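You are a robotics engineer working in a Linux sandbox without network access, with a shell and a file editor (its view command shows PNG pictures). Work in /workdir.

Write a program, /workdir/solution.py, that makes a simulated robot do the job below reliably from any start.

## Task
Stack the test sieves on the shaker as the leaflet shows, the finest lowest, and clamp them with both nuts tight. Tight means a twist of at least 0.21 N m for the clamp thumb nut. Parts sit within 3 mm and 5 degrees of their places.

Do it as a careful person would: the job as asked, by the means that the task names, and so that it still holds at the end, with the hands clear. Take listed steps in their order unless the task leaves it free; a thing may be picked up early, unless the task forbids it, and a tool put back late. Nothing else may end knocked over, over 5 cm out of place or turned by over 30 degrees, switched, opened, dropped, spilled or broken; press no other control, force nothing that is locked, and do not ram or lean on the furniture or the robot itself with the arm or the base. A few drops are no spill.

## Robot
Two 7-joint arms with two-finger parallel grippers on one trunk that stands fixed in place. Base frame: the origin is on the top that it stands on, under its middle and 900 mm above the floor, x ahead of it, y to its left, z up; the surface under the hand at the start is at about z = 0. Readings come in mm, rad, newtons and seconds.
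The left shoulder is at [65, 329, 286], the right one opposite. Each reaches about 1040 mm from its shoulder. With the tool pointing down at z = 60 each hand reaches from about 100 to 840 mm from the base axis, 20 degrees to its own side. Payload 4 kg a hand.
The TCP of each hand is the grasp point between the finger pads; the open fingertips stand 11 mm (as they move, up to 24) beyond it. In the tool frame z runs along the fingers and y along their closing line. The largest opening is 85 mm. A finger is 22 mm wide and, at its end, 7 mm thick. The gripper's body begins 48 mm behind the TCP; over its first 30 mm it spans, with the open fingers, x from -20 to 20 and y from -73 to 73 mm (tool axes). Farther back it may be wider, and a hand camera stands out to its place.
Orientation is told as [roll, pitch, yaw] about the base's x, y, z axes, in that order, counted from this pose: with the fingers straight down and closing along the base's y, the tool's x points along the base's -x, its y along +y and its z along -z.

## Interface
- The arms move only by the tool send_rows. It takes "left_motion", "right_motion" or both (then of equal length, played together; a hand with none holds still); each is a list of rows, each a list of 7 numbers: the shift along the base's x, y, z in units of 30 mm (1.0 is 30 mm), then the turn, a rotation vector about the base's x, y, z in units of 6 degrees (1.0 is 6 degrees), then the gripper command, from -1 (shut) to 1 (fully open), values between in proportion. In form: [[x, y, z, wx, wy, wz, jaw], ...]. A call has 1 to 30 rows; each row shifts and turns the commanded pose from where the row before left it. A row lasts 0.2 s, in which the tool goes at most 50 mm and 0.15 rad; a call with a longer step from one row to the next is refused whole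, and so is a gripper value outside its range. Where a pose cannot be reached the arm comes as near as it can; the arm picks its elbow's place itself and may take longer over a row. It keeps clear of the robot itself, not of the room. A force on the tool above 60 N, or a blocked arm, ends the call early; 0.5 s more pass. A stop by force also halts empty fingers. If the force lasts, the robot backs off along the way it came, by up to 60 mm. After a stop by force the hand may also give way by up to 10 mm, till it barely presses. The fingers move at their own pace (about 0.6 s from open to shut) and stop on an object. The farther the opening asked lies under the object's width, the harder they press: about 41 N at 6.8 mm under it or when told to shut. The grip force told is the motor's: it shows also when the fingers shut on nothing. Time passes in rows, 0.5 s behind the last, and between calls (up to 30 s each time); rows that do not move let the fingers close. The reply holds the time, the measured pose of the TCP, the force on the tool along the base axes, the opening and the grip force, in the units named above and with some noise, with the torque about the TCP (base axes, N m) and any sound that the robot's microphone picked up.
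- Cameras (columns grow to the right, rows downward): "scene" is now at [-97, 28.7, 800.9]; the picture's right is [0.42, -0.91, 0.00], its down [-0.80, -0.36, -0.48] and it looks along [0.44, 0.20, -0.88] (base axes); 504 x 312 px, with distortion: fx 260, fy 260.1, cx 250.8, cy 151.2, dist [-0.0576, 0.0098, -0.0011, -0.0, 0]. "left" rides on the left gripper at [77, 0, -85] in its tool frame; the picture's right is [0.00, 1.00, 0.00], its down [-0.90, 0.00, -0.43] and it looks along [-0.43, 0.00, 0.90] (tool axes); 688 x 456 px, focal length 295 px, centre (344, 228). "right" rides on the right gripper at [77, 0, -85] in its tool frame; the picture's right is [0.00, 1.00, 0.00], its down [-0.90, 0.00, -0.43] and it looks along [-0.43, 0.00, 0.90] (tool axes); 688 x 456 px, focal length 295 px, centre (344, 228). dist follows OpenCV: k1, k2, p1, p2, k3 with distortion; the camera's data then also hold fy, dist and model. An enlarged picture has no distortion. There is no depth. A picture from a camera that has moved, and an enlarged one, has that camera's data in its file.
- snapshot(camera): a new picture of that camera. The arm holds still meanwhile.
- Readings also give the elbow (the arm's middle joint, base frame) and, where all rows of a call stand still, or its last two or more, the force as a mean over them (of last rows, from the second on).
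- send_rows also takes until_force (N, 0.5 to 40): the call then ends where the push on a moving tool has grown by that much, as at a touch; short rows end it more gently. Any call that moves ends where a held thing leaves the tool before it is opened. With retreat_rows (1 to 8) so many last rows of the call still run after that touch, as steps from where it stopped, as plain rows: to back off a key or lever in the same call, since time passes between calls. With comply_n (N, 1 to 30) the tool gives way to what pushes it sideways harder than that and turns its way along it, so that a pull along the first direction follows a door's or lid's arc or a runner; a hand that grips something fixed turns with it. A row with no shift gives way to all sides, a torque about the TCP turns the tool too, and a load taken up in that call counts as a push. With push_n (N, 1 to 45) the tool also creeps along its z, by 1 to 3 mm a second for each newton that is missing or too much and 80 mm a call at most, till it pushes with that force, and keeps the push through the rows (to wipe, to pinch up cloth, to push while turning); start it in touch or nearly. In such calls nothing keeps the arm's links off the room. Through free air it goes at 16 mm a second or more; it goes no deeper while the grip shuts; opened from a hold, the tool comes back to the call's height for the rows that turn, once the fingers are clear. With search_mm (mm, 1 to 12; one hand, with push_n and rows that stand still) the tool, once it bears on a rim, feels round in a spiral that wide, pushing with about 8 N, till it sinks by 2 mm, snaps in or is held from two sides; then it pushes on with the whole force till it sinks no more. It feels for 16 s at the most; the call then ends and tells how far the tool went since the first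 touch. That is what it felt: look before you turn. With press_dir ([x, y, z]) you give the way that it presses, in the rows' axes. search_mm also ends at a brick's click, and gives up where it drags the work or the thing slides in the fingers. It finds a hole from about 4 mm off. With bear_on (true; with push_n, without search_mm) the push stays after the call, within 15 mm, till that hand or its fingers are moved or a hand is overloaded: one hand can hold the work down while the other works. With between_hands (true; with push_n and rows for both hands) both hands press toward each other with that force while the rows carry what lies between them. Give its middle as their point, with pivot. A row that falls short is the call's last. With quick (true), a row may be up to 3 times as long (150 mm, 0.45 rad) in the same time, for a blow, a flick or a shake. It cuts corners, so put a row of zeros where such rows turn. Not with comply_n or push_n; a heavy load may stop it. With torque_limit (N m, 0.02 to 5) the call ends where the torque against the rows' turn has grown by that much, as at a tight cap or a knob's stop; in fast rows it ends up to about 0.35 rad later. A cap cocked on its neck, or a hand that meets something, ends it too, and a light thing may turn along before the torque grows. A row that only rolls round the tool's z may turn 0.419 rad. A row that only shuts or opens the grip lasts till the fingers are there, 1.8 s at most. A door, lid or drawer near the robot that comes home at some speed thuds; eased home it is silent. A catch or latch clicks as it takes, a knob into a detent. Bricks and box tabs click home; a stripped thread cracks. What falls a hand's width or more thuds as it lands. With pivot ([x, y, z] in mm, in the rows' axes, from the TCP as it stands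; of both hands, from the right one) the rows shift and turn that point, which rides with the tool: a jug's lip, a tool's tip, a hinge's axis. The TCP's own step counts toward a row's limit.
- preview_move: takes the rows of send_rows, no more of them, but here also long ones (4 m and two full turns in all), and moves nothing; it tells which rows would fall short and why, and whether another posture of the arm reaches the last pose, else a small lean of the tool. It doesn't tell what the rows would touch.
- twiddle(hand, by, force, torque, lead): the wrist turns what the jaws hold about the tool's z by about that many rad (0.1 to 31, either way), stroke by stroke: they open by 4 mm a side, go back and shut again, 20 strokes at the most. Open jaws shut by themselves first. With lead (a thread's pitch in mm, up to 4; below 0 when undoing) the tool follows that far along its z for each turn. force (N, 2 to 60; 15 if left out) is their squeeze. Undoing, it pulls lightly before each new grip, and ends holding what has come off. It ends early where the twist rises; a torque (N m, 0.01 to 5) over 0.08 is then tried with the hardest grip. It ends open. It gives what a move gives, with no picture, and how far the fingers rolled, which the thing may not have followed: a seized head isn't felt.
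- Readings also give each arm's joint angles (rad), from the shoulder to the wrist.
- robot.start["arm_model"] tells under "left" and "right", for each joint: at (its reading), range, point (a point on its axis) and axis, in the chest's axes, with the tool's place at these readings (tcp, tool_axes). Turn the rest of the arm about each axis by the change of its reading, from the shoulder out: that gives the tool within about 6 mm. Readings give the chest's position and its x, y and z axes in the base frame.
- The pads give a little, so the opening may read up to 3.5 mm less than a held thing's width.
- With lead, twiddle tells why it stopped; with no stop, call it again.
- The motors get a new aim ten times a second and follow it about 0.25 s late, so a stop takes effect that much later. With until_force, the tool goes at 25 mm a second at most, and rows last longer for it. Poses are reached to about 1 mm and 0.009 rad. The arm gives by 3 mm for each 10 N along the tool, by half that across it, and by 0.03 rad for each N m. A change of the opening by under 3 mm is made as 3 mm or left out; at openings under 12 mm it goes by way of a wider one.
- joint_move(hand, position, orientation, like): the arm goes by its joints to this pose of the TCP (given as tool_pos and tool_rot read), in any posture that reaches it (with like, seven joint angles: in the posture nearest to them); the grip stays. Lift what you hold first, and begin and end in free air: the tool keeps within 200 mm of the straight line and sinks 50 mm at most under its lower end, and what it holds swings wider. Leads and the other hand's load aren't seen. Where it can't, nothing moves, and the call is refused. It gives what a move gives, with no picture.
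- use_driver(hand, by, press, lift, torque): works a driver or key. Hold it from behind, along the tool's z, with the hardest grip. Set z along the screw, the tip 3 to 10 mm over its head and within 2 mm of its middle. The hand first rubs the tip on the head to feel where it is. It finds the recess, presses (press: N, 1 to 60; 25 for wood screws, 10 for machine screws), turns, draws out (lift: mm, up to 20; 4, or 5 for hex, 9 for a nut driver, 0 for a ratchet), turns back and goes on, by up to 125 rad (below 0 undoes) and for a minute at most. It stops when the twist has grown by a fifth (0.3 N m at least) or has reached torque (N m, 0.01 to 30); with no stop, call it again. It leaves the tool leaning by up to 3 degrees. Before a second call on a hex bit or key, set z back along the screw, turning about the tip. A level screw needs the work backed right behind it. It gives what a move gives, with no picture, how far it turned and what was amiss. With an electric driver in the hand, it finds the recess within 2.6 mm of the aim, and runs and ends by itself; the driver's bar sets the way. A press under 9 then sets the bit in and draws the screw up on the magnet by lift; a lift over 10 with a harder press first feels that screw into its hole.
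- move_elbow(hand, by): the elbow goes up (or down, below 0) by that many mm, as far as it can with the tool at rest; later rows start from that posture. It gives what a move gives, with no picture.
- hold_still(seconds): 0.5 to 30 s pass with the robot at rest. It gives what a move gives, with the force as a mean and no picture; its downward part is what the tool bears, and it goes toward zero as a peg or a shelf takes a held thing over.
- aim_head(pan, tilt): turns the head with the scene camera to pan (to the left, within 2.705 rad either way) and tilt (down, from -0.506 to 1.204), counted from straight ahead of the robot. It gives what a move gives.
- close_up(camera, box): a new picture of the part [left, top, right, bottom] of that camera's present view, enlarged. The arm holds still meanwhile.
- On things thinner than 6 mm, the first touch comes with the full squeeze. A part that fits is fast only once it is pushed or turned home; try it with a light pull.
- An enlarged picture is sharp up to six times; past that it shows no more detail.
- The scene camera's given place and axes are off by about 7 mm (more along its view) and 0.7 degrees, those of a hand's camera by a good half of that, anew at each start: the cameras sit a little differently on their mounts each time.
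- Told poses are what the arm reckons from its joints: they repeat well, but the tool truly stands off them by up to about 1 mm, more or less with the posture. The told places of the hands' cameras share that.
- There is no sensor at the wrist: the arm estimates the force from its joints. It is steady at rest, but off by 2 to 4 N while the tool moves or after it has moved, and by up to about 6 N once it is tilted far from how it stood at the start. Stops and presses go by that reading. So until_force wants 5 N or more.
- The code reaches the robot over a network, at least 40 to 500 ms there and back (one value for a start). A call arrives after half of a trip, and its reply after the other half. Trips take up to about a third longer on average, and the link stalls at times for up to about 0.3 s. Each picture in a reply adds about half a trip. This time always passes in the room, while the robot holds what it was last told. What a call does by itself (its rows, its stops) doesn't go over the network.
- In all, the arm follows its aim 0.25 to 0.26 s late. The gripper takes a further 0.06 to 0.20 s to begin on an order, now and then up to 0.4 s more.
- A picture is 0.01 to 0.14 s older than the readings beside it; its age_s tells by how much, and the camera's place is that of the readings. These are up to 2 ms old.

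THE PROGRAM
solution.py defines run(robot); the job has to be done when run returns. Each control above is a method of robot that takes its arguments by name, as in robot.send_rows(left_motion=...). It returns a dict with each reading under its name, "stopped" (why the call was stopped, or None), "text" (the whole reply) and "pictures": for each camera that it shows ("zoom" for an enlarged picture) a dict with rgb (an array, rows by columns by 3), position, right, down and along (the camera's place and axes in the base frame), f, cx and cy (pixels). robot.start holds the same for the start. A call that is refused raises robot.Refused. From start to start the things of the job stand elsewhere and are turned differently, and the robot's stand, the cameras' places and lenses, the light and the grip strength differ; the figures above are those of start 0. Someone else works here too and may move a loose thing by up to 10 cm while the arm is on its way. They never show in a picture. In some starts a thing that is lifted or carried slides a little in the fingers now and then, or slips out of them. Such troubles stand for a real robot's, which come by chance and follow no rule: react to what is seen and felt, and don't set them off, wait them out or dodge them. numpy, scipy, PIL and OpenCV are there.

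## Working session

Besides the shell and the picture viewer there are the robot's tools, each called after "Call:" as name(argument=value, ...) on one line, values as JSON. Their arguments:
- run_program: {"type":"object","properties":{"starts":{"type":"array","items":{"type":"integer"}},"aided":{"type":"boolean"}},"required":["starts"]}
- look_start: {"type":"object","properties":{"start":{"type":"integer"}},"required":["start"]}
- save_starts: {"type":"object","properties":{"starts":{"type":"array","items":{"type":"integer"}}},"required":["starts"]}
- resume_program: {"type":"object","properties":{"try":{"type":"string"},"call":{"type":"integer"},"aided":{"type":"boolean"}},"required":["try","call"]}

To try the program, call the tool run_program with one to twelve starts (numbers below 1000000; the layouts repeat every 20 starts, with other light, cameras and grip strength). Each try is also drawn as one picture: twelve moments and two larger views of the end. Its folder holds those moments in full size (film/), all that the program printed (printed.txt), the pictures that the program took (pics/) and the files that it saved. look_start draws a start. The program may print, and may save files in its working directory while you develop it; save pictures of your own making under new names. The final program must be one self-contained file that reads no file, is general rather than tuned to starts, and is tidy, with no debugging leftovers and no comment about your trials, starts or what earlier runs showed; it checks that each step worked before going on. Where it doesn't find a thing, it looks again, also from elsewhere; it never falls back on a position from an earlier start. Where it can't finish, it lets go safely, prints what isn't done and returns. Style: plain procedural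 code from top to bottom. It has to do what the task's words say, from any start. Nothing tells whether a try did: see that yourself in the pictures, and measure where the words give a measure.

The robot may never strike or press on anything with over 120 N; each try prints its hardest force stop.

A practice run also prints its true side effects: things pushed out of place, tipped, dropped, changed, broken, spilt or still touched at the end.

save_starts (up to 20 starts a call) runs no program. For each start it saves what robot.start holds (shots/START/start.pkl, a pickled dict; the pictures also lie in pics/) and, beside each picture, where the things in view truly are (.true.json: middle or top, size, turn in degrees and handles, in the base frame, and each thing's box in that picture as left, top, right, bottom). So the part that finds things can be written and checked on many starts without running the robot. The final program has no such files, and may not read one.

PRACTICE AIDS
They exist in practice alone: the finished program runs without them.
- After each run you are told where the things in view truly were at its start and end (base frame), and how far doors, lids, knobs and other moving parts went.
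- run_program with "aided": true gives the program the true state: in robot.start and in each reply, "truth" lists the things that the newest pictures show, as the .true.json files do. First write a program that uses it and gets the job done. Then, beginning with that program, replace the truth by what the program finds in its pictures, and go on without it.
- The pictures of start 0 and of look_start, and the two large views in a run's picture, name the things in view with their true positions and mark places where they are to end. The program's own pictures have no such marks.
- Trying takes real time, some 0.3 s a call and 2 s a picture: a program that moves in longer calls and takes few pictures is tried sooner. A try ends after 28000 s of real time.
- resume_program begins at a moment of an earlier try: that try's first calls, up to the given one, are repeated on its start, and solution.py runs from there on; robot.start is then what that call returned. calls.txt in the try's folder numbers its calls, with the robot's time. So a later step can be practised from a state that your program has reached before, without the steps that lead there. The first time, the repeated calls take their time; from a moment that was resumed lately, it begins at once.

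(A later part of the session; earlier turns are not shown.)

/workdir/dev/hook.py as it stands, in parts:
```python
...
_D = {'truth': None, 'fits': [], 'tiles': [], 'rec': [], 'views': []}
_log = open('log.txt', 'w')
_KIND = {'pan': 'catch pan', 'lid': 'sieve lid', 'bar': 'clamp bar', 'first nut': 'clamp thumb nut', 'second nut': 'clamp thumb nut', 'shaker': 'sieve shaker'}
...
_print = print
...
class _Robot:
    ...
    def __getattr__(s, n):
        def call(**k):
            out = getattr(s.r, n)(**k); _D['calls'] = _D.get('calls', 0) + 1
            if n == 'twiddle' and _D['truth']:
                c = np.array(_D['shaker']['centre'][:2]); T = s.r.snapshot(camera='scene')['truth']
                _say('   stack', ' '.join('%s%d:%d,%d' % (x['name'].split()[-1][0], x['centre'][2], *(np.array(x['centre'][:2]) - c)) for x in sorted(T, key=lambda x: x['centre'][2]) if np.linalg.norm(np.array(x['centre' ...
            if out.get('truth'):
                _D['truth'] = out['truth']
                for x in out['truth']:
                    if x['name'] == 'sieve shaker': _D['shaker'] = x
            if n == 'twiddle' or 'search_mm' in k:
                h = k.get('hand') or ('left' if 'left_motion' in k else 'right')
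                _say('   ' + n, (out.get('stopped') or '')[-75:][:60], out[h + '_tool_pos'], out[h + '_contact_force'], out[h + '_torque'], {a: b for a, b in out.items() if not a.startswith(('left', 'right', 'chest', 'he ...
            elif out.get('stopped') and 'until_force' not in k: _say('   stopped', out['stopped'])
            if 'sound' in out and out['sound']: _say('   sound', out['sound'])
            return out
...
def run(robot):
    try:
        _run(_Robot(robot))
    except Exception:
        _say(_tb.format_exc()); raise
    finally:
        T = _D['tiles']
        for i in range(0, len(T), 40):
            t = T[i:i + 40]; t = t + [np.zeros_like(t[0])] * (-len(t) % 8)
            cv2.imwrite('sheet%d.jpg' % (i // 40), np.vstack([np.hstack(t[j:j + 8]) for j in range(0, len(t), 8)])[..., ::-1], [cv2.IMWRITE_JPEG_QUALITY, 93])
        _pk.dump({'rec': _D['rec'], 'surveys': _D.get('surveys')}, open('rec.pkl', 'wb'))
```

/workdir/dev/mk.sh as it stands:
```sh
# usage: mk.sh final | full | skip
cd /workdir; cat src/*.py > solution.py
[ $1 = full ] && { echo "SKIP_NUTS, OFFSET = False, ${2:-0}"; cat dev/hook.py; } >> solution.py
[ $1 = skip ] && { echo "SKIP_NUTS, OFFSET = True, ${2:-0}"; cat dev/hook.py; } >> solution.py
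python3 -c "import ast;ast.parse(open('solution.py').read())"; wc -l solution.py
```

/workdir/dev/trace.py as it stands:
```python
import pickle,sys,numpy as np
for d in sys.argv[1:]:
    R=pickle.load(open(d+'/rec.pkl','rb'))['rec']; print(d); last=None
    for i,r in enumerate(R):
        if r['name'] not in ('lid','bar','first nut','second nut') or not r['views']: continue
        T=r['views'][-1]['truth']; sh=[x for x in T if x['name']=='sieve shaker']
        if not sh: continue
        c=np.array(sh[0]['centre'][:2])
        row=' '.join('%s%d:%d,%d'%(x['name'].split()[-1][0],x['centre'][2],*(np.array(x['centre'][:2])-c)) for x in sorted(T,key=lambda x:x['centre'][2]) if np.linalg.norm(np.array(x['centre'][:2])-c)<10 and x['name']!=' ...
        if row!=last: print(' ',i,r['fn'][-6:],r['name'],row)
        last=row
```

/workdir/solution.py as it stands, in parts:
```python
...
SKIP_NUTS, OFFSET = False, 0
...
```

```bash
cd /workdir && echo == 68; grep -B7 -m1 "Trouble" runs/018_start68/log.txt | cut -c1-200; echo == 72;  grep -B7 -m1 "Trouble" runs/018_start72/log.txt | cut -c1-200; echo == 73; sed -n '1,3p' runs/018_start73/log.txt | cut -c1-330; grep -A3 -B3 "#9 \|#10 " runs/018_start73/log.txt | cut -c1-200 | tail -6;  sed -n '/#31 /,/c547 set_down/p' runs/018_start73/log.txt | cut -c1-190; sed -n '/first nut/,$p' runs/018_start73/log.txt | grep -v "plan_placing\|straighten\|survey" | cut -c1-180 | head -40
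```

```text
== 68
   723 c411 measure_held bar #68 q 0.51 at [334.2  -2.3 259.4] tilt 0.1 err [ 0.2 -0.3 -0.6] true tilt 1 held [-0.3  0.3 20.3] lean 1.3 open 26.0
   733 c414 lower_into bar True above [ 0.3  0.2 -1. ] F [-0.2  0.3  5.3]
   737 c417 sight_seated bar #69 q 0.68 at [334.7  -1.5 213.8] tilt 0.1 err [ 0.7 -0.5 -2.2] true tilt 0
   741 c420 plan_grasp first nut left slant 5 lean 0
   773 c436 inspect first nut #70 q 0.54 at [ 185.7 -341.8    7.2] tilt 0.0 err [-0.3  1.2 -0.8] true tilt 0
   773 c436 plan_grasp first nut left slant 0 lean 0
   786 c445 pick first nut #71 q 0.67 at [ 186.  -341.6    7.3] tilt 0.5 err [   4.   -21.6 -164.7] true tilt 1 held [ 0.6  0.  20.2] lean 0.5 open 30.0
   786 >>> Trouble: the left arm fell short of its aim
== 72
   588 c337 plan_grasp 1200 um sieve right slant 20 lean 30
   614 c351 inspect 1200 um sieve #50 q 0.69 at [ 212.2 -172.9   22.6] tilt 25.1 err [-1.8  0.1  0.6] true tilt 25
   614 c351 plan_grasp 1200 um sieve right slant 18 lean 30
   626 c359 pick 1200 um sieve #51 q 0.61 at [ 212.9 -173.    21.8] tilt 25.4 err [-201.1 -195.   -57.2] true tilt 0 held [-1.8 -0.  17.1] lean 30.6 open 57.6
   626 c360 measure_held 1200 um sieve #52 q 0.53 at [ 210.4 -138.6  313.9] tilt 25.8 err [-0.6  0.4 -0.1] true tilt 25 held [-1.9  0.2 17.2] lean 31.0 open 57.6
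   626 c360 plan_placing 1200 um sieve none
   626 c360 set_down 1200 um sieve 
   626 >>> Trouble: the right arm cannot go there: it found no way there; nothing moved
== 73
   107 c64 survey  200  [439. 154.  24.] 1 | 400  [ 323. -121.   25.] 1 | 600  [260. 317.  24.] 2 | 800  [ 216. -139.   26.] 3 | 1000 [325. 165.  26.] 1 | 1200 [ 310. -291.   22.] 25 | bar [250.  29.  23.] 1 | lid [410. 257.  23.] 1 | pan [ 440. -222.   25.] 2 | firs [213. 249.  19.] 1 | seco [ 208. -318.    9.] 3
   107 c64 plan_grasp pan right slant 2 lean 0
   160 c77 inspect pan #0 q 0.45 at [ 439.5 -221.    25. ] tilt 0.0 err [-0.5 -0.   0. ] true tilt 0
   390 c199 plan_grasp 200 um sieve left slant 0 lean 0
   404 c209 pick 200 um sieve #9 q 0.64 at [438.5 153.8  24.8] tilt 0.1 err [113.5 -12.2  -0.2] true tilt 0 held [ 2.4  0.  11.9] lean 0.2 open 56.9
   404 c210 measure_held 200 um sieve #10 q 0.56 at [438.4 154.  308.6] tilt 0.2 err [ 0.4 -1.  -0.4] true tilt 0 held [ 2.3 -0.3 18.5] lean 0.5 open 56.9
   404 c210 plan_placing 200 um sieve none
   412    stopped stopped (left hand): the held thing left the tool; the commanded pose is now the measured one
   415 c212 set_down 200 um sieve 
  1019 c512 pick 600 um sieve #31 q 0.66 at [323.3 254.9  24.8] tilt 0.5 err [-1.7 88.9 -0.2] true tilt 0 held [ 2.3 -0.  12.2] lean 9.6 open 57.6
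  1019 c513 measure_held 600 um sieve #32 q 0.54 at [337.3 267.4 313.5] tilt 0.6 err [-1.7 -1.6 -0.5] true tilt 0 held [ 2.3 -0.3 12.4] lean 9.6 open 57.6
  1019 c513 plan_placing 600 um sieve ok
  1029 c519 measure_seat 600 um sieve #33 q 0.50 at [367.4  12.3 234.6] tilt 0.0 err [ 0.4 -0.7]
  1029 c520 measure_stack stack #34 q 0.66 at [367.   13.6  99. ] tilt 0.0 err [ 0.  -0.4 -0. ] true tilt 0
  1029 c521 measure_held 600 um sieve #35 q 0.49 at [399.4  48.  289.6] tilt 0.3 err [ 0.4 -0.  -0.4] true tilt 1 held [ 2.6 -0.2 12.1] lean 9.7 open 57.6
  1033 c524 measure_held 600 um sieve #36 q 0.46 at [366.8  13.8 143.3] tilt 0.2 err [ 0.8 -0.2 -0.7] true tilt 0 held [ 2.5 -0.3 12.1] lean 9.7 open 57.1
  1039    send_rows  [370.7, 10.6, 135.1] [-3.2, 5.2, 6.0] [0.83, 0.69, 0.25] {'the left tool went since the first touch': [3.1, -2.9, -3.1]}
  1058 c531 measure_held 600 um sieve #37 q 0.48 at [371.   11.3 119.6] tilt 1.8 err [ 1.   0.3 -0.4] true tilt 2 held [ 2.2 -0.3 10.8] lean 9.6 open 56.9
  1058 c531 lower_into 600 um sieve False above [ 2.1 -3.8  4.7] F [ 2.3  0.6 -2.1]
  1062 c536 measure_held 600 um sieve #38 q 0.49 at [399.3  47.8 315. ] tilt 0.1 err [ 0.3 -0.2 -1. ] true tilt 0 held [ 2.3 -0.3 10.7] lean 9.6 open 56.9
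  1062 c536 plan_placing 600 um sieve none
  1080 c547 set_down 600 um sieve 
  1757 c956 plan_grasp first nut right slant 1 lean 0
  1770 c964 inspect first nut #94 q 0.52 at [213.3 249.2  19.2] tilt 0.0 err [ 0.3 -0.8 -0.8] true tilt 0
  1770 c964 plan_grasp first nut right slant 0 lean 0
  1782 c972 pick first nut #95 q 0.67 at [212.7 249.4  17.8] tilt 0.6 err [  -1.3    0.4 -293.2] true tilt 0 held [-0.4 -0.  21.3] lean 0.8 open 29.2
  1782 c973 measure_held first nut #96 q 0.56 at [212.6 248.9 308.9] tilt 1.1 err [-1.4 -0.1 -2.1] true tilt 0 held [-0.6 -0.2 21.8] lean 1.1 open 29.2
  1793 c978 measure_seat first nut #97 q 1.00 at [365.8 -45.5 235. ] tilt 0.0 err [-0.2 -0.5]
  1793 c979 measure_held first nut #98 q 0.49 at [ 385.7 -121.9  271.6] tilt 0.3 err [-0.3 -0.9 -1.4] true tilt 1 held [-0.7 -0.2 21.8] lean 1.0 open 29.2
  1796 c982 measure_held first nut #99 q 0.48 at [367.  -46.2 259.8] tilt 0.4 err [ 0.  -0.2 -1.2] true tilt 1 held [-0.6 -0.1 21.8] lean 1.0 open 29.2
  1801 c984 lower_into first nut True above [ 0.  -0.4 -0.6] F [1.4 0.9 1.3]
  1803    stack p59:1,-1 s79:1,-1 s99:1,-1 s119:0,-1 s159:0,-1 s179:0,-1 l198:0,0 b216:0,-1
  1803    twiddle  [365.8, -44.9, 253.2] [0.7, 1.0, 1.8] [-0.22, 0.07, -0.08] {'fingers rolled': 17.453, 'strokes': 6}
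  1874    stack p59:1,-1 s79:1,-1 s99:1,-1 s119:0,-1 s159:0,-1 s179:0,-1 l198:0,-1 b216:0,-1
  1874    twiddle  [365.6, -44.9, 250.2] [-0.8, 0.0, 0.6] [0.05, -0.13, 0.01] {'fingers rolled': 12.566, 'strokes': 5}
  1938    stack p59:1,-1 s79:1,-1 s99:1,-1 s119:0,-1 s139:0,-1 s159:0,-2 s179:0,-1 l198:0,-1 b216:0,-1
  1938    twiddle the twist at the wrist rose to the torque asked for [365.6, -45.0, 247.5] [0.0, 0.9, 0.6] [-0.04, -0.06, 0.06] {'fingers rolled': 7.854, 'strokes': 5}
  1991 c991 turn_nut  
  1992 c993 sight_seated first nut #100 q 0.68 at [366.2 -45.7 227.9] tilt 0.4 err [ 0.2 -0.7 -0.1] true tilt 0
  1994 c994 plan_grasp second nut left slant 3 lean 0
  2026 c1011 inspect second nut #101 q 0.57 at [ 207.8 -318.3    7.2] tilt 0.0 err [-0.2 -0.3 -0.8] true tilt 0
  2026 c1011 plan_grasp second nut left slant 0 lean 0
  2039 c1021 pick second nut #102 q 0.68 at [ 207.1 -318.6    6.8] tilt 0.3 err [   8.1  -39.6 -304.2] true tilt 0 held [ 1.6 -0.  15.6] lean 0.2 open 29.5
  2039 c1022 measure_held second nut #103 q 0.57 at [ 197.7 -280.   309.5] tilt 0.9 err [-1.3 -1.  -1.5] true tilt 0 held [ 1.2 -0.2 16.5] lean 0.7 open 29.5
  2052 c1027 measure_seat second nut #104 q 0.99 at [368.7  70.9 235. ] tilt 0.0 err [ 0.7 -0.1]
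  2052 c1028 measure_held second nut #105 q 0.49 at [388.3 145.7 274.1] tilt 0.4 err [ 0.3  0.7 -1.9] true tilt 1 held [ 1.3 -0.3 16.4] lean 0.8 open 29.2
  2055 c1031 measure_held second nut #106 q 0.46 at [368.7  70.4 259.7] tilt 0.5 err [ 0.7  0.4 -1.3] true tilt 1 held [ 1.5 -0.2 16.2] lean 0.7 open 29.2
  2062    send_rows  [375.1, 80.5, 253.7] [4.1, 4.8, 2.0] [0.55, 0.3, 0.04] {'the left tool went since the first touch': [7.0, 8.7, -1.0]}
  2073 c1037 measure_held second nut #107 q 0.51 at [375.7  80.4 233.9] tilt 0.8 err [ 0.7  0.4 -1.1] true tilt 0 held [ 1.2 -0.2 15.5] lean 1.0 open 28.8
  2073 c1037 lower_into second nut False above [6.4 8.4 3.2] F [ 1.  -1.2 -0.5]
  2073    stopped stopped in row 2 (left hand): the held thing left the tool; the commanded pose is now the measured one
  2074 >>> Trouble: the second nut slipped out of the fingers
  2178 c1101 plan_grasp second nut right slant 0 lean 0
  2216 c1108 inspect second nut #108 q 0.52 at [381.1 -27.7 227.1] tilt 0.0 err [ 0.1 -0.7 -0.9] true tilt 0
  2216 c1108 plan_grasp second nut right slant 0 lean 0
  2229 c1115 pick second nut #109 q 0.71 at [381.3 -26.9 227.2] tilt 0.4 err [ 1.3  1.1 -0.8] true tilt 0
  2229 >>> Trouble: the second nut is stuck
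  2231 c1117 plan_grasp second nut right slant 0 lean 0
  2244 c1124 inspect second nut #110 q 0.54 at [379.2 -28.1 226.4] tilt 0.0 err [-0.8 -0.1 -1.6] true tilt 0
  2244 c1124 plan_grasp second nut right slant 0 lean 0
  2255 c1131 pick second nut #111 q 0.68 at [379.5 -28.2 227. ] tilt 0.3 err [ 1.5  0.8 -1. ] true tilt 0
  2255 >>> Trouble: the second nut is stuck
```

View /workdir/runs/018_start73/film.png

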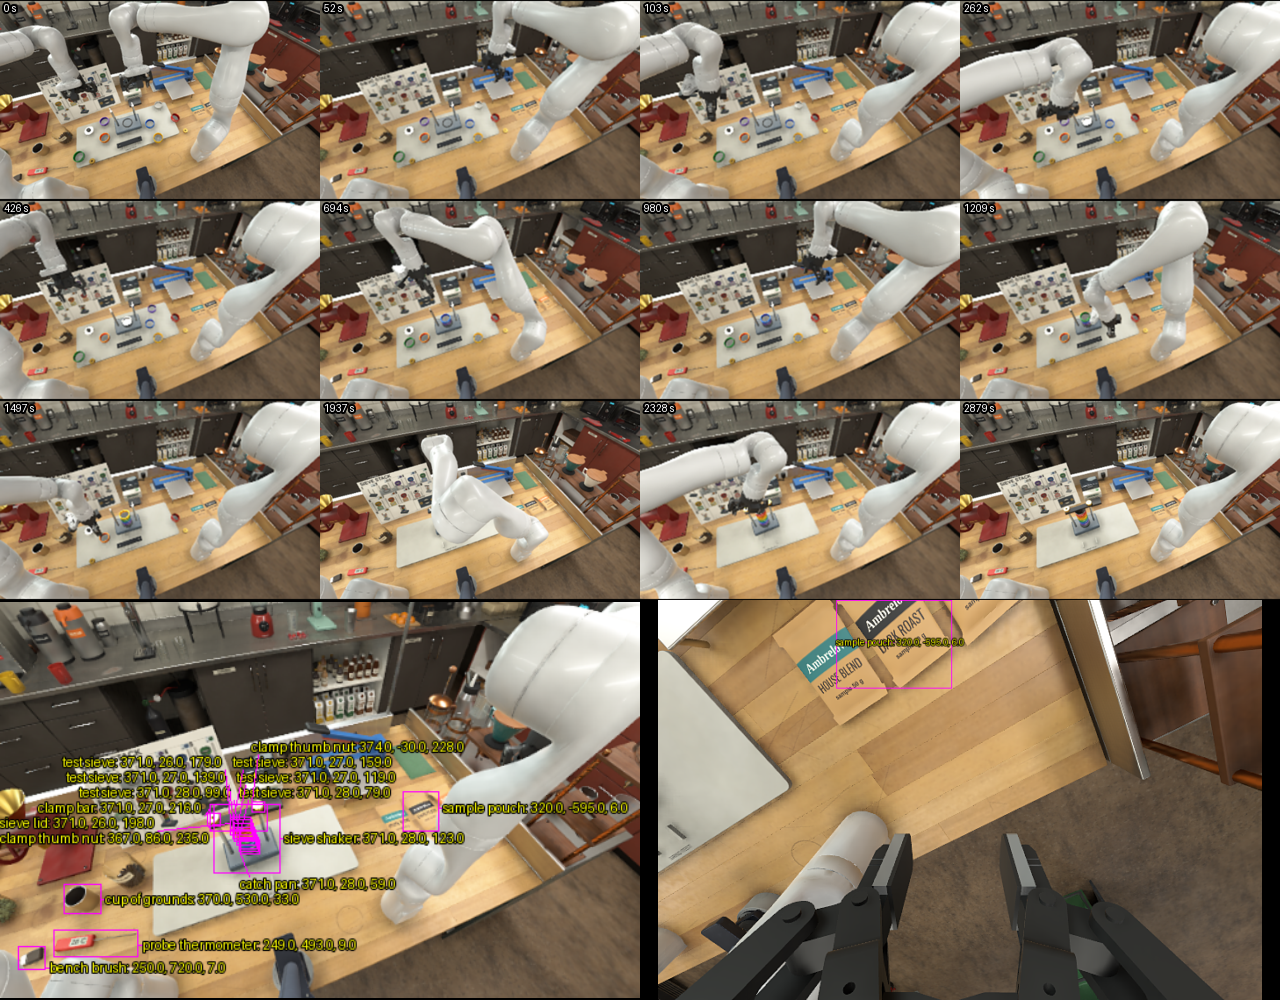

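```bash
cd /workdir && python3 - <<'E'
def sub(path, old, new):
    s=open(path).read(); assert s.count(old)==1, (path, old, s.count(old)); open(path,'w').write(s.replace(old,new))
H='dev/hook.py'
sub(H,"""            out = getattr(s.r, n)(**k); _D['calls'] = _D.get('calls', 0) + 1
""","""            if _D.get('calls', 0) >= STOP_AT: raise SystemExit
            try: out = getattr(s.r, n)(**k)
            except s.Refused as e:
                _print('refused', n, k, e, file=_calls, flush=True); raise
            _D['calls'] = _D.get('calls', 0) + 1
            if 'left_tool_pos' in out:
                h = k.get('hand') or ('left' if 'left_motion' in k else 'right' if 'right_motion' in k else _D.get('h', 'right')); _D['h'] = h
                m = np.array(k.get(h + '_motion', np.zeros((0, 7))))
                _print('c%d %.1f' % (_D['calls'], out['time']), n, h, '%dx' % len(m), m[:, :3].sum(0) * 30 if len(m) else np.array(k.get('position', [])), k.get('until_force', ''), '->', np.array(out[h + '_tool_pos']), np.degrees(out[h + '_tool_rot']), 'F', np.array(out[h + '_contact_force']), 'o', out[h + '_opening'], 'q', ' '.join('%.2f' % a for a in out[h + '_joint angles']), (out['stopped'] or '')[:90], file=_calls, flush=True)
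""")
sub(H,"_log = open('log.txt', 'w')","_log = open('log.txt', 'w'); _calls = open('moves.txt', 'w')")
sub(H,"    except Exception:\n","    except SystemExit:\n        pass\n    except Exception:\n")
s=open('dev/mk.sh').read().replace('SKIP_NUTS, OFFSET = False, ${2:-0}','SKIP_NUTS, OFFSET, STOP_AT = False, ${2:-0}, ${3:-99999}').replace('SKIP_NUTS, OFFSET = True, ${2:-0}','SKIP_NUTS, OFFSET, STOP_AT = True, ${2:-0}, ${3:-99999}')
open('dev/mk.sh','w').write(s)
E
bash dev/mk.sh skip 0 212; for s in 69 64 65; do echo $s; python3 dev/trace.py runs/018_start$s | cut -c1-130 | sed -n '2,4p' | tail -2; grep "stack p" runs/018_start$s/log.txt | cut -c1-110; done; grep -E "straighten|measure_seat|sight_seated" runs/018_start69/log.txt | cut -c1-130 | head -24
```

```text
1525 solution.py
69
  66 e_held lid p59:0,0 s79:0,0 s99:0,0 s119:0,0 s139:0,-1 s159:0,-1 s179:0,-1 l224:1,-1
  67 seated lid p59:0,0 s79:0,0 s99:0,0 s119:0,0 s139:0,0 s159:0,-1 s179:0,-1 l198:0,-1
  1058    stack p59:0,0 s79:0,0 s99:0,0 s119:0,0 s139:0,-1 s159:0,-1 s179:0,-1 l198:0,-1 b216:1,0
  1130    stack p59:0,0 s79:0,0 s99:0,0 s119:0,0 s139:0,-1 s159:0,-1 s179:0,-2 l198:0,-1 b216:1,-1
  1194    stack p59:0,0 s79:0,0 s99:0,0 s119:0,0 s139:0,-1 s159:0,-1 s179:0,-2 l198:0,-2 b216:1,-1
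  1321    stack p59:0,0 s79:0,0 s99:0,0 s119:0,0 s139:1,-1 s159:0,-1 s179:1,-2 l198:1,-2 b216:1,-1
  1386    stack p59:0,0 s79:0,0 s99:0,0 s119:1,0 s139:1,-1 s159:1,-1 s179:1,-2 l198:2,-2 b216:1,-1
  1459    stack p59:0,0 s79:0,0 s99:0,0 s119:1,0 s139:1,-1 s159:1,-1 s179:2,-2 l198:2,-2 b215:1,-1
  1539    stack p59:0,0 s79:0,0 s99:0,0 s119:1,0 s139:1,-1 s159:1,-1 s179:2,-2 l198:2,-2 b215:1,-1
  1583    stack p59:0,0 s79:0,0 s99:0,0 s119:1,0 s139:1,-1 s159:1,-1 s179:2,-2 l198:2,-2 b215:1,-1
64
  64 e_held lid p59:0,1 s79:0,1 s99:0,0 s119:-1,0 s139:-1,0 s159:-1,0 s179:-1,-1 l224:-1,-1
  65 seated lid p59:0,1 s79:0,1 s99:0,0 s119:0,0 s139:0,0 s159:-1,0 s179:-1,-1 l198:-1,0
   896    stack p59:0,0 s79:0,1 s99:0,0 s119:0,0 s139:0,0 s159:-1,-1 s179:-1,-1 l198:-1,-1 b216:0,-1
   964    stack p59:0,0 s79:0,0 s99:0,0 s119:0,0 s139:0,-1 s159:-1,-1 s179:-1,-2 l198:-1,-1 b216:0,-1
  1030    stack p59:0,0 s79:0,0 s99:0,0 s119:0,-1 s139:0,-1 s159:-1,-1 s179:-1,-2 l198:-1,-1 b216:0,-1
  1157    stack p59:0,0 s79:0,0 s99:-1,0 s119:-1,0 s139:-1,-1 s159:-1,-1 s179:-1,-2 l198:-1,-1 b216:0,-1
  1219    stack p59:0,0 s79:0,1 s99:-1,0 s119:-1,0 s139:-1,-1 s159:-1,-1 s179:-1,-2 l198:-1,-1 b216:0,-1
  1281    stack p59:0,0 s79:0,1 s99:0,0 s119:-1,0 s139:0,-1 s159:-1,-1 s179:-1,-2 l198:-1,-1 b215:0,-1
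  1373    stack p59:0,0 s79:0,1 s99:0,0 s119:-1,0 s139:0,-1 s159:-1,-1 s179:-1,-2 l198:-1,-1 b215:0,-1
  1412    stack p59:0,0 s79:0,1 s99:0,0 s119:-1,0 s139:0,-1 s159:-1,-1 s179:-1,-2 l198:-1,-1 b215:0,-1
65
  67 e_held lid p59:0,0 s79:0,0 s99:0,1 s119:1,1 s139:0,0 s159:0,0 s179:0,-1 l224:0,-1
  68 seated lid p59:0,0 s79:0,0 s99:0,1 s119:1,1 s139:1,0 s159:1,1 s179:1,1 l198:2,2
   898    stack p59:0,0 s79:0,0 s99:0,1 s119:1,1 s139:1,0 s159:1,1 s179:1,1 l198:1,2 b216:0,1
   961    stack p59:0,0 s79:0,0 s99:0,1 s119:1,1 s139:1,0 s159:1,1 s179:2,1 l198:2,2 b216:1,0
  1034    stack p59:0,0 s79:0,0 s99:0,1 s119:1,1 s139:1,0 s159:1,1 s179:1,1 l198:1,2 b216:0,0
  1162    stack p59:0,0 s79:0,1 s99:0,1 s119:1,1 s139:1,1 s159:1,1 s179:1,2 l198:2,2 b216:0,1
  1228    stack p59:0,0 s79:0,1 s99:0,1 s119:1,1 s139:1,1 s159:1,1 s179:1,2 l198:1,2 b216:0,1
  1291    stack p59:0,0 s79:0,1 s99:0,1 s119:1,1 s139:1,1 s159:1,1 s179:1,2 l198:1,2 b215:0,1
  1370    stack p59:0,0 s79:0,1 s99:0,1 s119:1,1 s139:1,1 s159:1,1 s179:1,2 l198:1,2 b215:0,1
  1409    stack p59:0,0 s79:0,1 s99:0,1 s119:1,1 s139:1,1 s159:1,1 s179:1,2 l198:1,2 b215:0,1
   371 c171 measure_seat pan #5 q 0.33 at [351.4 -18.7  46.2] tilt 0.0 err [1.4 1.3]
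   384 c180 sight_seated pan #8 q 0.61 at [351.1 -18.5  58.4] tilt 0.6 err [ 1.1  0.5 -0.6] true tilt 0
   452 c211 measure_seat 200 um sieve #12 q 0.61 at [349.5 -20.7 234.6] tilt 0.0 err [-0.5 -0.7]
   466 c221 straighten 200 um sieve left [-0.2  0.1 -0. ]
   469 c224 sight_seated 200 um sieve #16 q 0.68 at [349.4 -21.   78.5] tilt 0.4 err [-0.6 -1.  -0.5] true tilt 0
   529 c256 measure_seat 400 um sieve #20 q 0.40 at [350.7 -18.6 235. ] tilt 0.0 err [0.7 1.4]
   543 c266 straighten 400 um sieve left [-0.1 -0.4  0.4]
   546 c269 sight_seated 400 um sieve #24 q 0.69 at [351.1 -18.9  98.1] tilt 0.0 err [ 1.1  1.1 -0.9] true tilt 0
   644 c328 measure_seat 600 um sieve #31 q 0.47 at [349.6 -19.9 235. ] tilt 0.0 err [-0.4  0.1]
   658 c338 straighten 600 um sieve left [ 0.3  0.1 -0.4]
   661 c341 sight_seated 600 um sieve #35 q 0.75 at [350.  -21.  118.8] tilt 0.2 err [ 0.  -1.  -0.2] true tilt 0
   733 c377 measure_seat 800 um sieve #39 q 0.42 at [350.  -18.5 235. ] tilt 0.0 err [0.  1.5]
   747 c387 straighten 800 um sieve left [0.  0.4 0.2]
   749 c390 sight_seated 800 um sieve #43 q 0.68 at [350.1 -18.2 139.1] tilt 0.7 err [0.1 1.8 0.1] true tilt 0
   806 c423 measure_seat 1000 um sieve #47 q 0.37 at [349.7 -21.2 235. ] tilt 0.0 err [-0.3 -1.2]
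   820 c433 straighten 1000 um sieve left [-0.1 -0.3 -0.4]
   823 c436 sight_seated 1000 um sieve #51 q 0.71 at [349.6 -22.3 159.3] tilt 0.6 err [-0.4 -1.3  0.3] true tilt 0
   865 c462 measure_seat 1200 um sieve #55 q 0.40 at [349.6 -21.3 235. ] tilt 0.0 err [-0.4 -1.3]
   880 c472 straighten 1200 um sieve left [-0.1 -0.1 -0.8]
   883 c475 sight_seated 1200 um sieve #59 q 0.77 at [349.3 -22.6 178.8] tilt 0.5 err [-0.7 -1.6 -0.2] true tilt 0
   927 c500 measure_seat lid #63 q 0.43 at [349.7 -21.1 234.9] tilt 0.0 err [-0.3 -1.1]
   941 c510 straighten lid left [ 0.   0.2 -1.5]
   944 c513 sight_seated lid #67 q 0.76 at [349.6 -21.6 196.5] tilt 0.3 err [-0.4 -0.6 -1.5] true tilt 0
   976 c537 measure_seat bar #71 q 0.55 at [349.6 -20.8 234.6] tilt 0.0 err [-0.4 -0.8]
```

Call:
run_program(starts=[73], aided=true)

```text
start 73: the program ran to its end; ended at 426 s after 212 calls; force stops 0; side effects: sieve mesh200 is still touched; picture: runs/019_start73/film.png
truly, at the start (base frame, mm): sieve shaker middle [367.0, 13.0, 123.0], turned 89.0 degrees; catch pan middle [440.0, -221.0, 25.0], turned -5.0 degrees; test sieve middle [439.0, 155.0, 25.0], turned -134.0 degrees; test sieve middle [323.0, -120.0, 25.0], turned -70.0 degrees; test sieve middle [260.0, 318.0, 25.0], turned -8.0 degrees; test sieve middle [216.0, -138.0, 25.0], turned -36.0 degrees; test sieve middle [325.0, 166.0, 25.0], turned 127.0 degrees; test sieve middle [310.0, -292.0, 21.0], turned -129.0 degrees; sieve lid middle [410.0, 258.0, 24.0], turned 11.0 degrees; clamp bar middle [250.0, 30.0, 25.0], turned -90.0 degrees; clamp thumb nut middle [213.0, 250.0, 20.0], turned -12.0 degrees; clamp thumb nut middle [208.0, -318.0, 8.0], turned -123.0 degrees; sieve stack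 leaflet middle [647.0, 246.0, 133.0], turned -84.0 degrees; sieve board middle [335.0, 30.0, 10.0], turned -90.0 degrees; print key middle [593.0, -110.0, 79.0], slid to -0.0 (shut 0.0, open 3.0); roasted bean jar middle [410.0, 400.0, 50.0], turned -90.0 degrees
truly, at the end (base frame, mm): sieve shaker middle [367.0, 13.0, 123.0], turned 89.0 degrees; catch pan middle [367.0, 13.0, 59.0], turned -104.0 degrees; test sieve middle [141.0, 601.0, 353.0], turned 170.0 degrees; test sieve middle [323.0, -120.0, 25.0], turned -70.0 degrees; test sieve middle [260.0, 318.0, 25.0], turned -8.0 degrees; test sieve middle [216.0, -138.0, 25.0], turned -36.0 degrees; test sieve middle [325.0, 166.0, 25.0], turned 127.0 degrees; test sieve middle [310.0, -292.0, 21.0], turned -129.0 degrees; sieve lid middle [410.0, 258.0, 24.0], turned 11.0 degrees; clamp bar middle [250.0, 30.0, 25.0], turned -90.0 degrees; clamp thumb nut middle [213.0, 250.0, 20.0], turned -12.0 degrees; clamp thumb nut middle [208.0, -318.0, 8.0], turned -123.0 degrees; probe thermometer middle [249.0, 493.0, 9.0], turned -100.0 degrees; bench brush middle [250.0, 720.0, 7.0], turned -82.0 degrees; sample pouch middle [320.0, -595.0, 6.0]; cup of grounds middle [370.0, 530.0, 33.0], turned -90.0 degrees
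truly, parts that move: print key slides from 0 (shut) to 3 (open) mm: -0 at the start, -0 to -0 on the way, -0 at the end; label printer cover turns from 0 (shut) to 95 (open) degrees: -0 at the start, -0 to -0 on the way, -0 at the end; sealer jaw turns from -24 (shut) to 0 (open) degrees: -24 at the start, -24 to -24 on the way, -24 at the end; grinder crank turns from 0 (shut) to 360 (open) degrees: -0 at the start, -0 to -0 on the way, -0 at the end
Trouble: the fingers touched something on the way to the 200 um sieve
Trouble: the left arm fell short of its aim
```

```bash
cd /workdir; awk '{c=substr($1,2)+0} (c>=81&&c<=84)||(c>=113&&c<=124)||(c>=196&&c<=210)' runs/019_start73/moves.txt | sed 's/  */ /g' | cut -c1-260
```

```text
c82 168.8 send_rows right 1x [0. 0. 0.] -> [ 440.2 -221.5 41.8] [ -0.1 0. -116.4] F [0.5 0.8 1.8] o 58.0 q 0.27 0.62 -0.00 2.02 0.00 0.50 0.84 
c83 170.0 send_rows right 3x [-0.4 0.5 14.9] 18 -> [ 439.6 -220.6 56.7] [ -0.1 0.1 -116.4] F [ 0.2 0.4 -0.4] o 58.0 q 0.27 0.59 -0.01 2.01 0.00 0.54 0.83 
c84 171.9 send_rows right 3x [-0. -0. 95.] -> [ 439.6 -220.3 150.4] [ 0.1 0.2 -116.3] F [ 1.3 1.5 -0.7] o 58.0 q 0.26 0.40 -0.02 1.92 0.01 0.82 0.83 
c114 223.7 joint_move left 0x [437.8 156.8 330. ] -> [438. 156.9 329.9] [ -0.3 1.3 107.2] F [ 1.8 1.1 -1.1] o 85.2 q 0.41 0.24 -0.00 1.50 -0.01 1.38 0.85 
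c115 224.8 hold_still left 0x [] -> [438. 156.9 329.9] [ -0.2 1.3 107.3] F [ 1.9 1.1 -1. ] o 85.2 q 0.41 0.24 -0.00 1.50 -0.01 1.38 0.85 
c116 226.4 send_rows left 5x [ -0.2 -0.1 -179.3] -> [437.6 157.4 150.6] [ 0.1 1. 107.2] F [ 2.5 -0.2 -0.7] o 85.2 q 0.40 0.43 -0.02 1.86 -0.01 0.84 0.85 
c118 229.3 send_rows left 1x [ 1.6 -3.9 5.1] -> [439.6 153. 155.8] [ 0.2 0. 107.3] F [ 0.8 0. -2.3] o 72.5 q 0.42 0.44 -0.02 1.83 0.01 0.88 0.83 
c119 230.2 send_rows left 2x [ 0. 0. -65.] -> [439.3 153. 90.2] [ 0.2 0. 107.3] F [-0.3 0.4 -0.4] o 72.5 q 0.42 0.56 -0.02 1.91 0.01 0.68 0.82 
c120 232.8 send_rows left 10x [ 0. 0. -45.] 6 -> [439.3 152.9 45.6] [ 0.2 0. 107.3] F [-0.7 2.8 0. ] o 72.5 q 0.42 0.65 -0.02 1.94 0.02 0.56 0.82 
c121 234.1 send_rows left 3x [ -0. -0. 110.] -> [439.7 153.1 155.8] [ 0.1 0. 107.3] F [ 0.8 1.2 -1.7] o 72.5 q 0.43 0.44 -0.01 1.83 0.00 0.87 0.84 
c122 235.9 send_rows left 5x [ 0. 0. 178.8] -> [439.7 152.9 335. ] [ 0.1 0. 107.3] F [-0.5 0.3 -1.9] o 72.5 q 0.42 0.26 -0.02 1.46 0.00 1.42 0.83 
c123 236.6 send_rows left 1x [-0.7 1.7 -5. ] -> [438.4 154.4 329.3] [ 0.2 0. 107.3] F [-0.1 -0.9 -1.7] o 72.5 q 0.41 0.26 -0.02 1.48 0.00 1.40 0.83 
c124 237.8 send_rows left 1x [0. 0. 0.] -> [438.4 154.8 330.4] [ 0.2 0. 107.3] F [-0.3 -0.2 -1.5] o 85.2 q 0.41 0.26 -0.02 1.48 0.00 1.41 0.83 
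c196 397.9 joint_move left 0x [430.2 155.9 330. ] -> [430.3 156. 330.1] [ 3.6 -0.5 -94.3] F [-0.1 -0.9 -0.8] o 85.2 q 0.45 0.19 0.01 1.57 0.01 1.32 -1.94 
c197 398.9 hold_still left 0x [] -> [430.3 155.9 330.1] [ 3.5 -0.4 -94.3] F [-0.3 -1.1 -0.9] o 85.2 q 0.45 0.20 0.01 1.57 0.01 1.32 -1.95 
c198 400.5 send_rows left 5x [ -0.1 0. -180. ] -> [430.3 156.1 149.9] [ 3.9 -0.5 -93.8] F [0.2 0.7 0. ] o 85.2 q 0.46 0.39 0.02 1.94 0.02 0.74 -1.96 
c200 403.5 send_rows left 1x [8. 1.1 5.7] -> [437.6 157. 155.4] [ 0.1 0.2 -93.8] F [ 0.5 0.8 -1.9] o 72.5 q 0.44 0.43 0.01 1.84 0.00 0.87 -1.93 
c201 404.3 send_rows left 1x [ 1. -2.6 -4.2] -> [439.8 155. 151.2] [ 0. -0.2 -93.3] F [ 1.2 1.4 -2.4] o 72.5 q 0.43 0.44 0.01 1.84 -0.01 0.86 -1.93 
c202 405.3 send_rows left 2x [ 0. 0. -65.] -> [439.3 154.7 86.6] [ 0. -0.3 -93.3] F [ 0. 0.1 -0.4] o 72.5 q 0.44 0.56 0.01 1.92 -0.02 0.67 -1.92 
c203 407.6 send_rows left 9x [ 0. 0. -45.] 6 -> [439.1 154.7 41.3] [ 0. -0.3 -93.3] F [-0.3 2.2 -0.2] o 72.5 q 0.43 0.65 0.00 1.95 -0.01 0.54 -1.93 
c205 409.5 send_rows left 1x [0. 0. 0.] -> [439.1 154.4 41.4] [ 0. -0.3 -93.3] F [-0.2 1.7 -0.1] o 57.6 q 0.43 0.65 0.00 1.95 -0.01 0.54 -1.93 
c206 410.3 send_rows left 1x [ 0.2 -3. -4.3] -> [439.1 154.3 41.3] [ -0.1 -0.1 -93.2] F [-2.6 6.2 8.7] o 57.6 q 0.43 0.65 0.01 1.95 -0.01 0.54 -1.93 
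c207 411.6 send_rows left 3x [ -0.5 0.1 109.9] -> [438.8 151.6 147.1] [ 0. -0.3 -93.3] F [-0.1 0.3 -1.9] o 57.6 q 0.45 0.45 0.02 1.85 -0.02 0.84 -1.93 
c208 413.2 send_rows left 5x [ 0. 0. 178.8] -> [438.2 151.3 326.3] [ 0. -0.2 -93.3] F [ 0.3 0.6 -3.3] o 57.6 q 0.46 0.26 0.04 1.49 -0.01 1.39 -1.94 
c209 418.0 joint_move left 0x [430.4 379.6 340.9] -> [429.9 380.1 340.6] [ 0.1 -0.2 -112.1] F [-0.1 0.3 -1.7] o 57.6 q -0.10 0.15 0.04 1.59 -0.01 1.41 -1.04 
c210 421.4 joint_move left 0x [309.1 543.2 355.4] -> [308.9 543.5 355.5] [ -0.2 0. -130.9] F [ 2. -1.1 -0.7] o 57.6 q -0.56 0.04 0.15 1.67 -0.00 1.44 -0.14 
```

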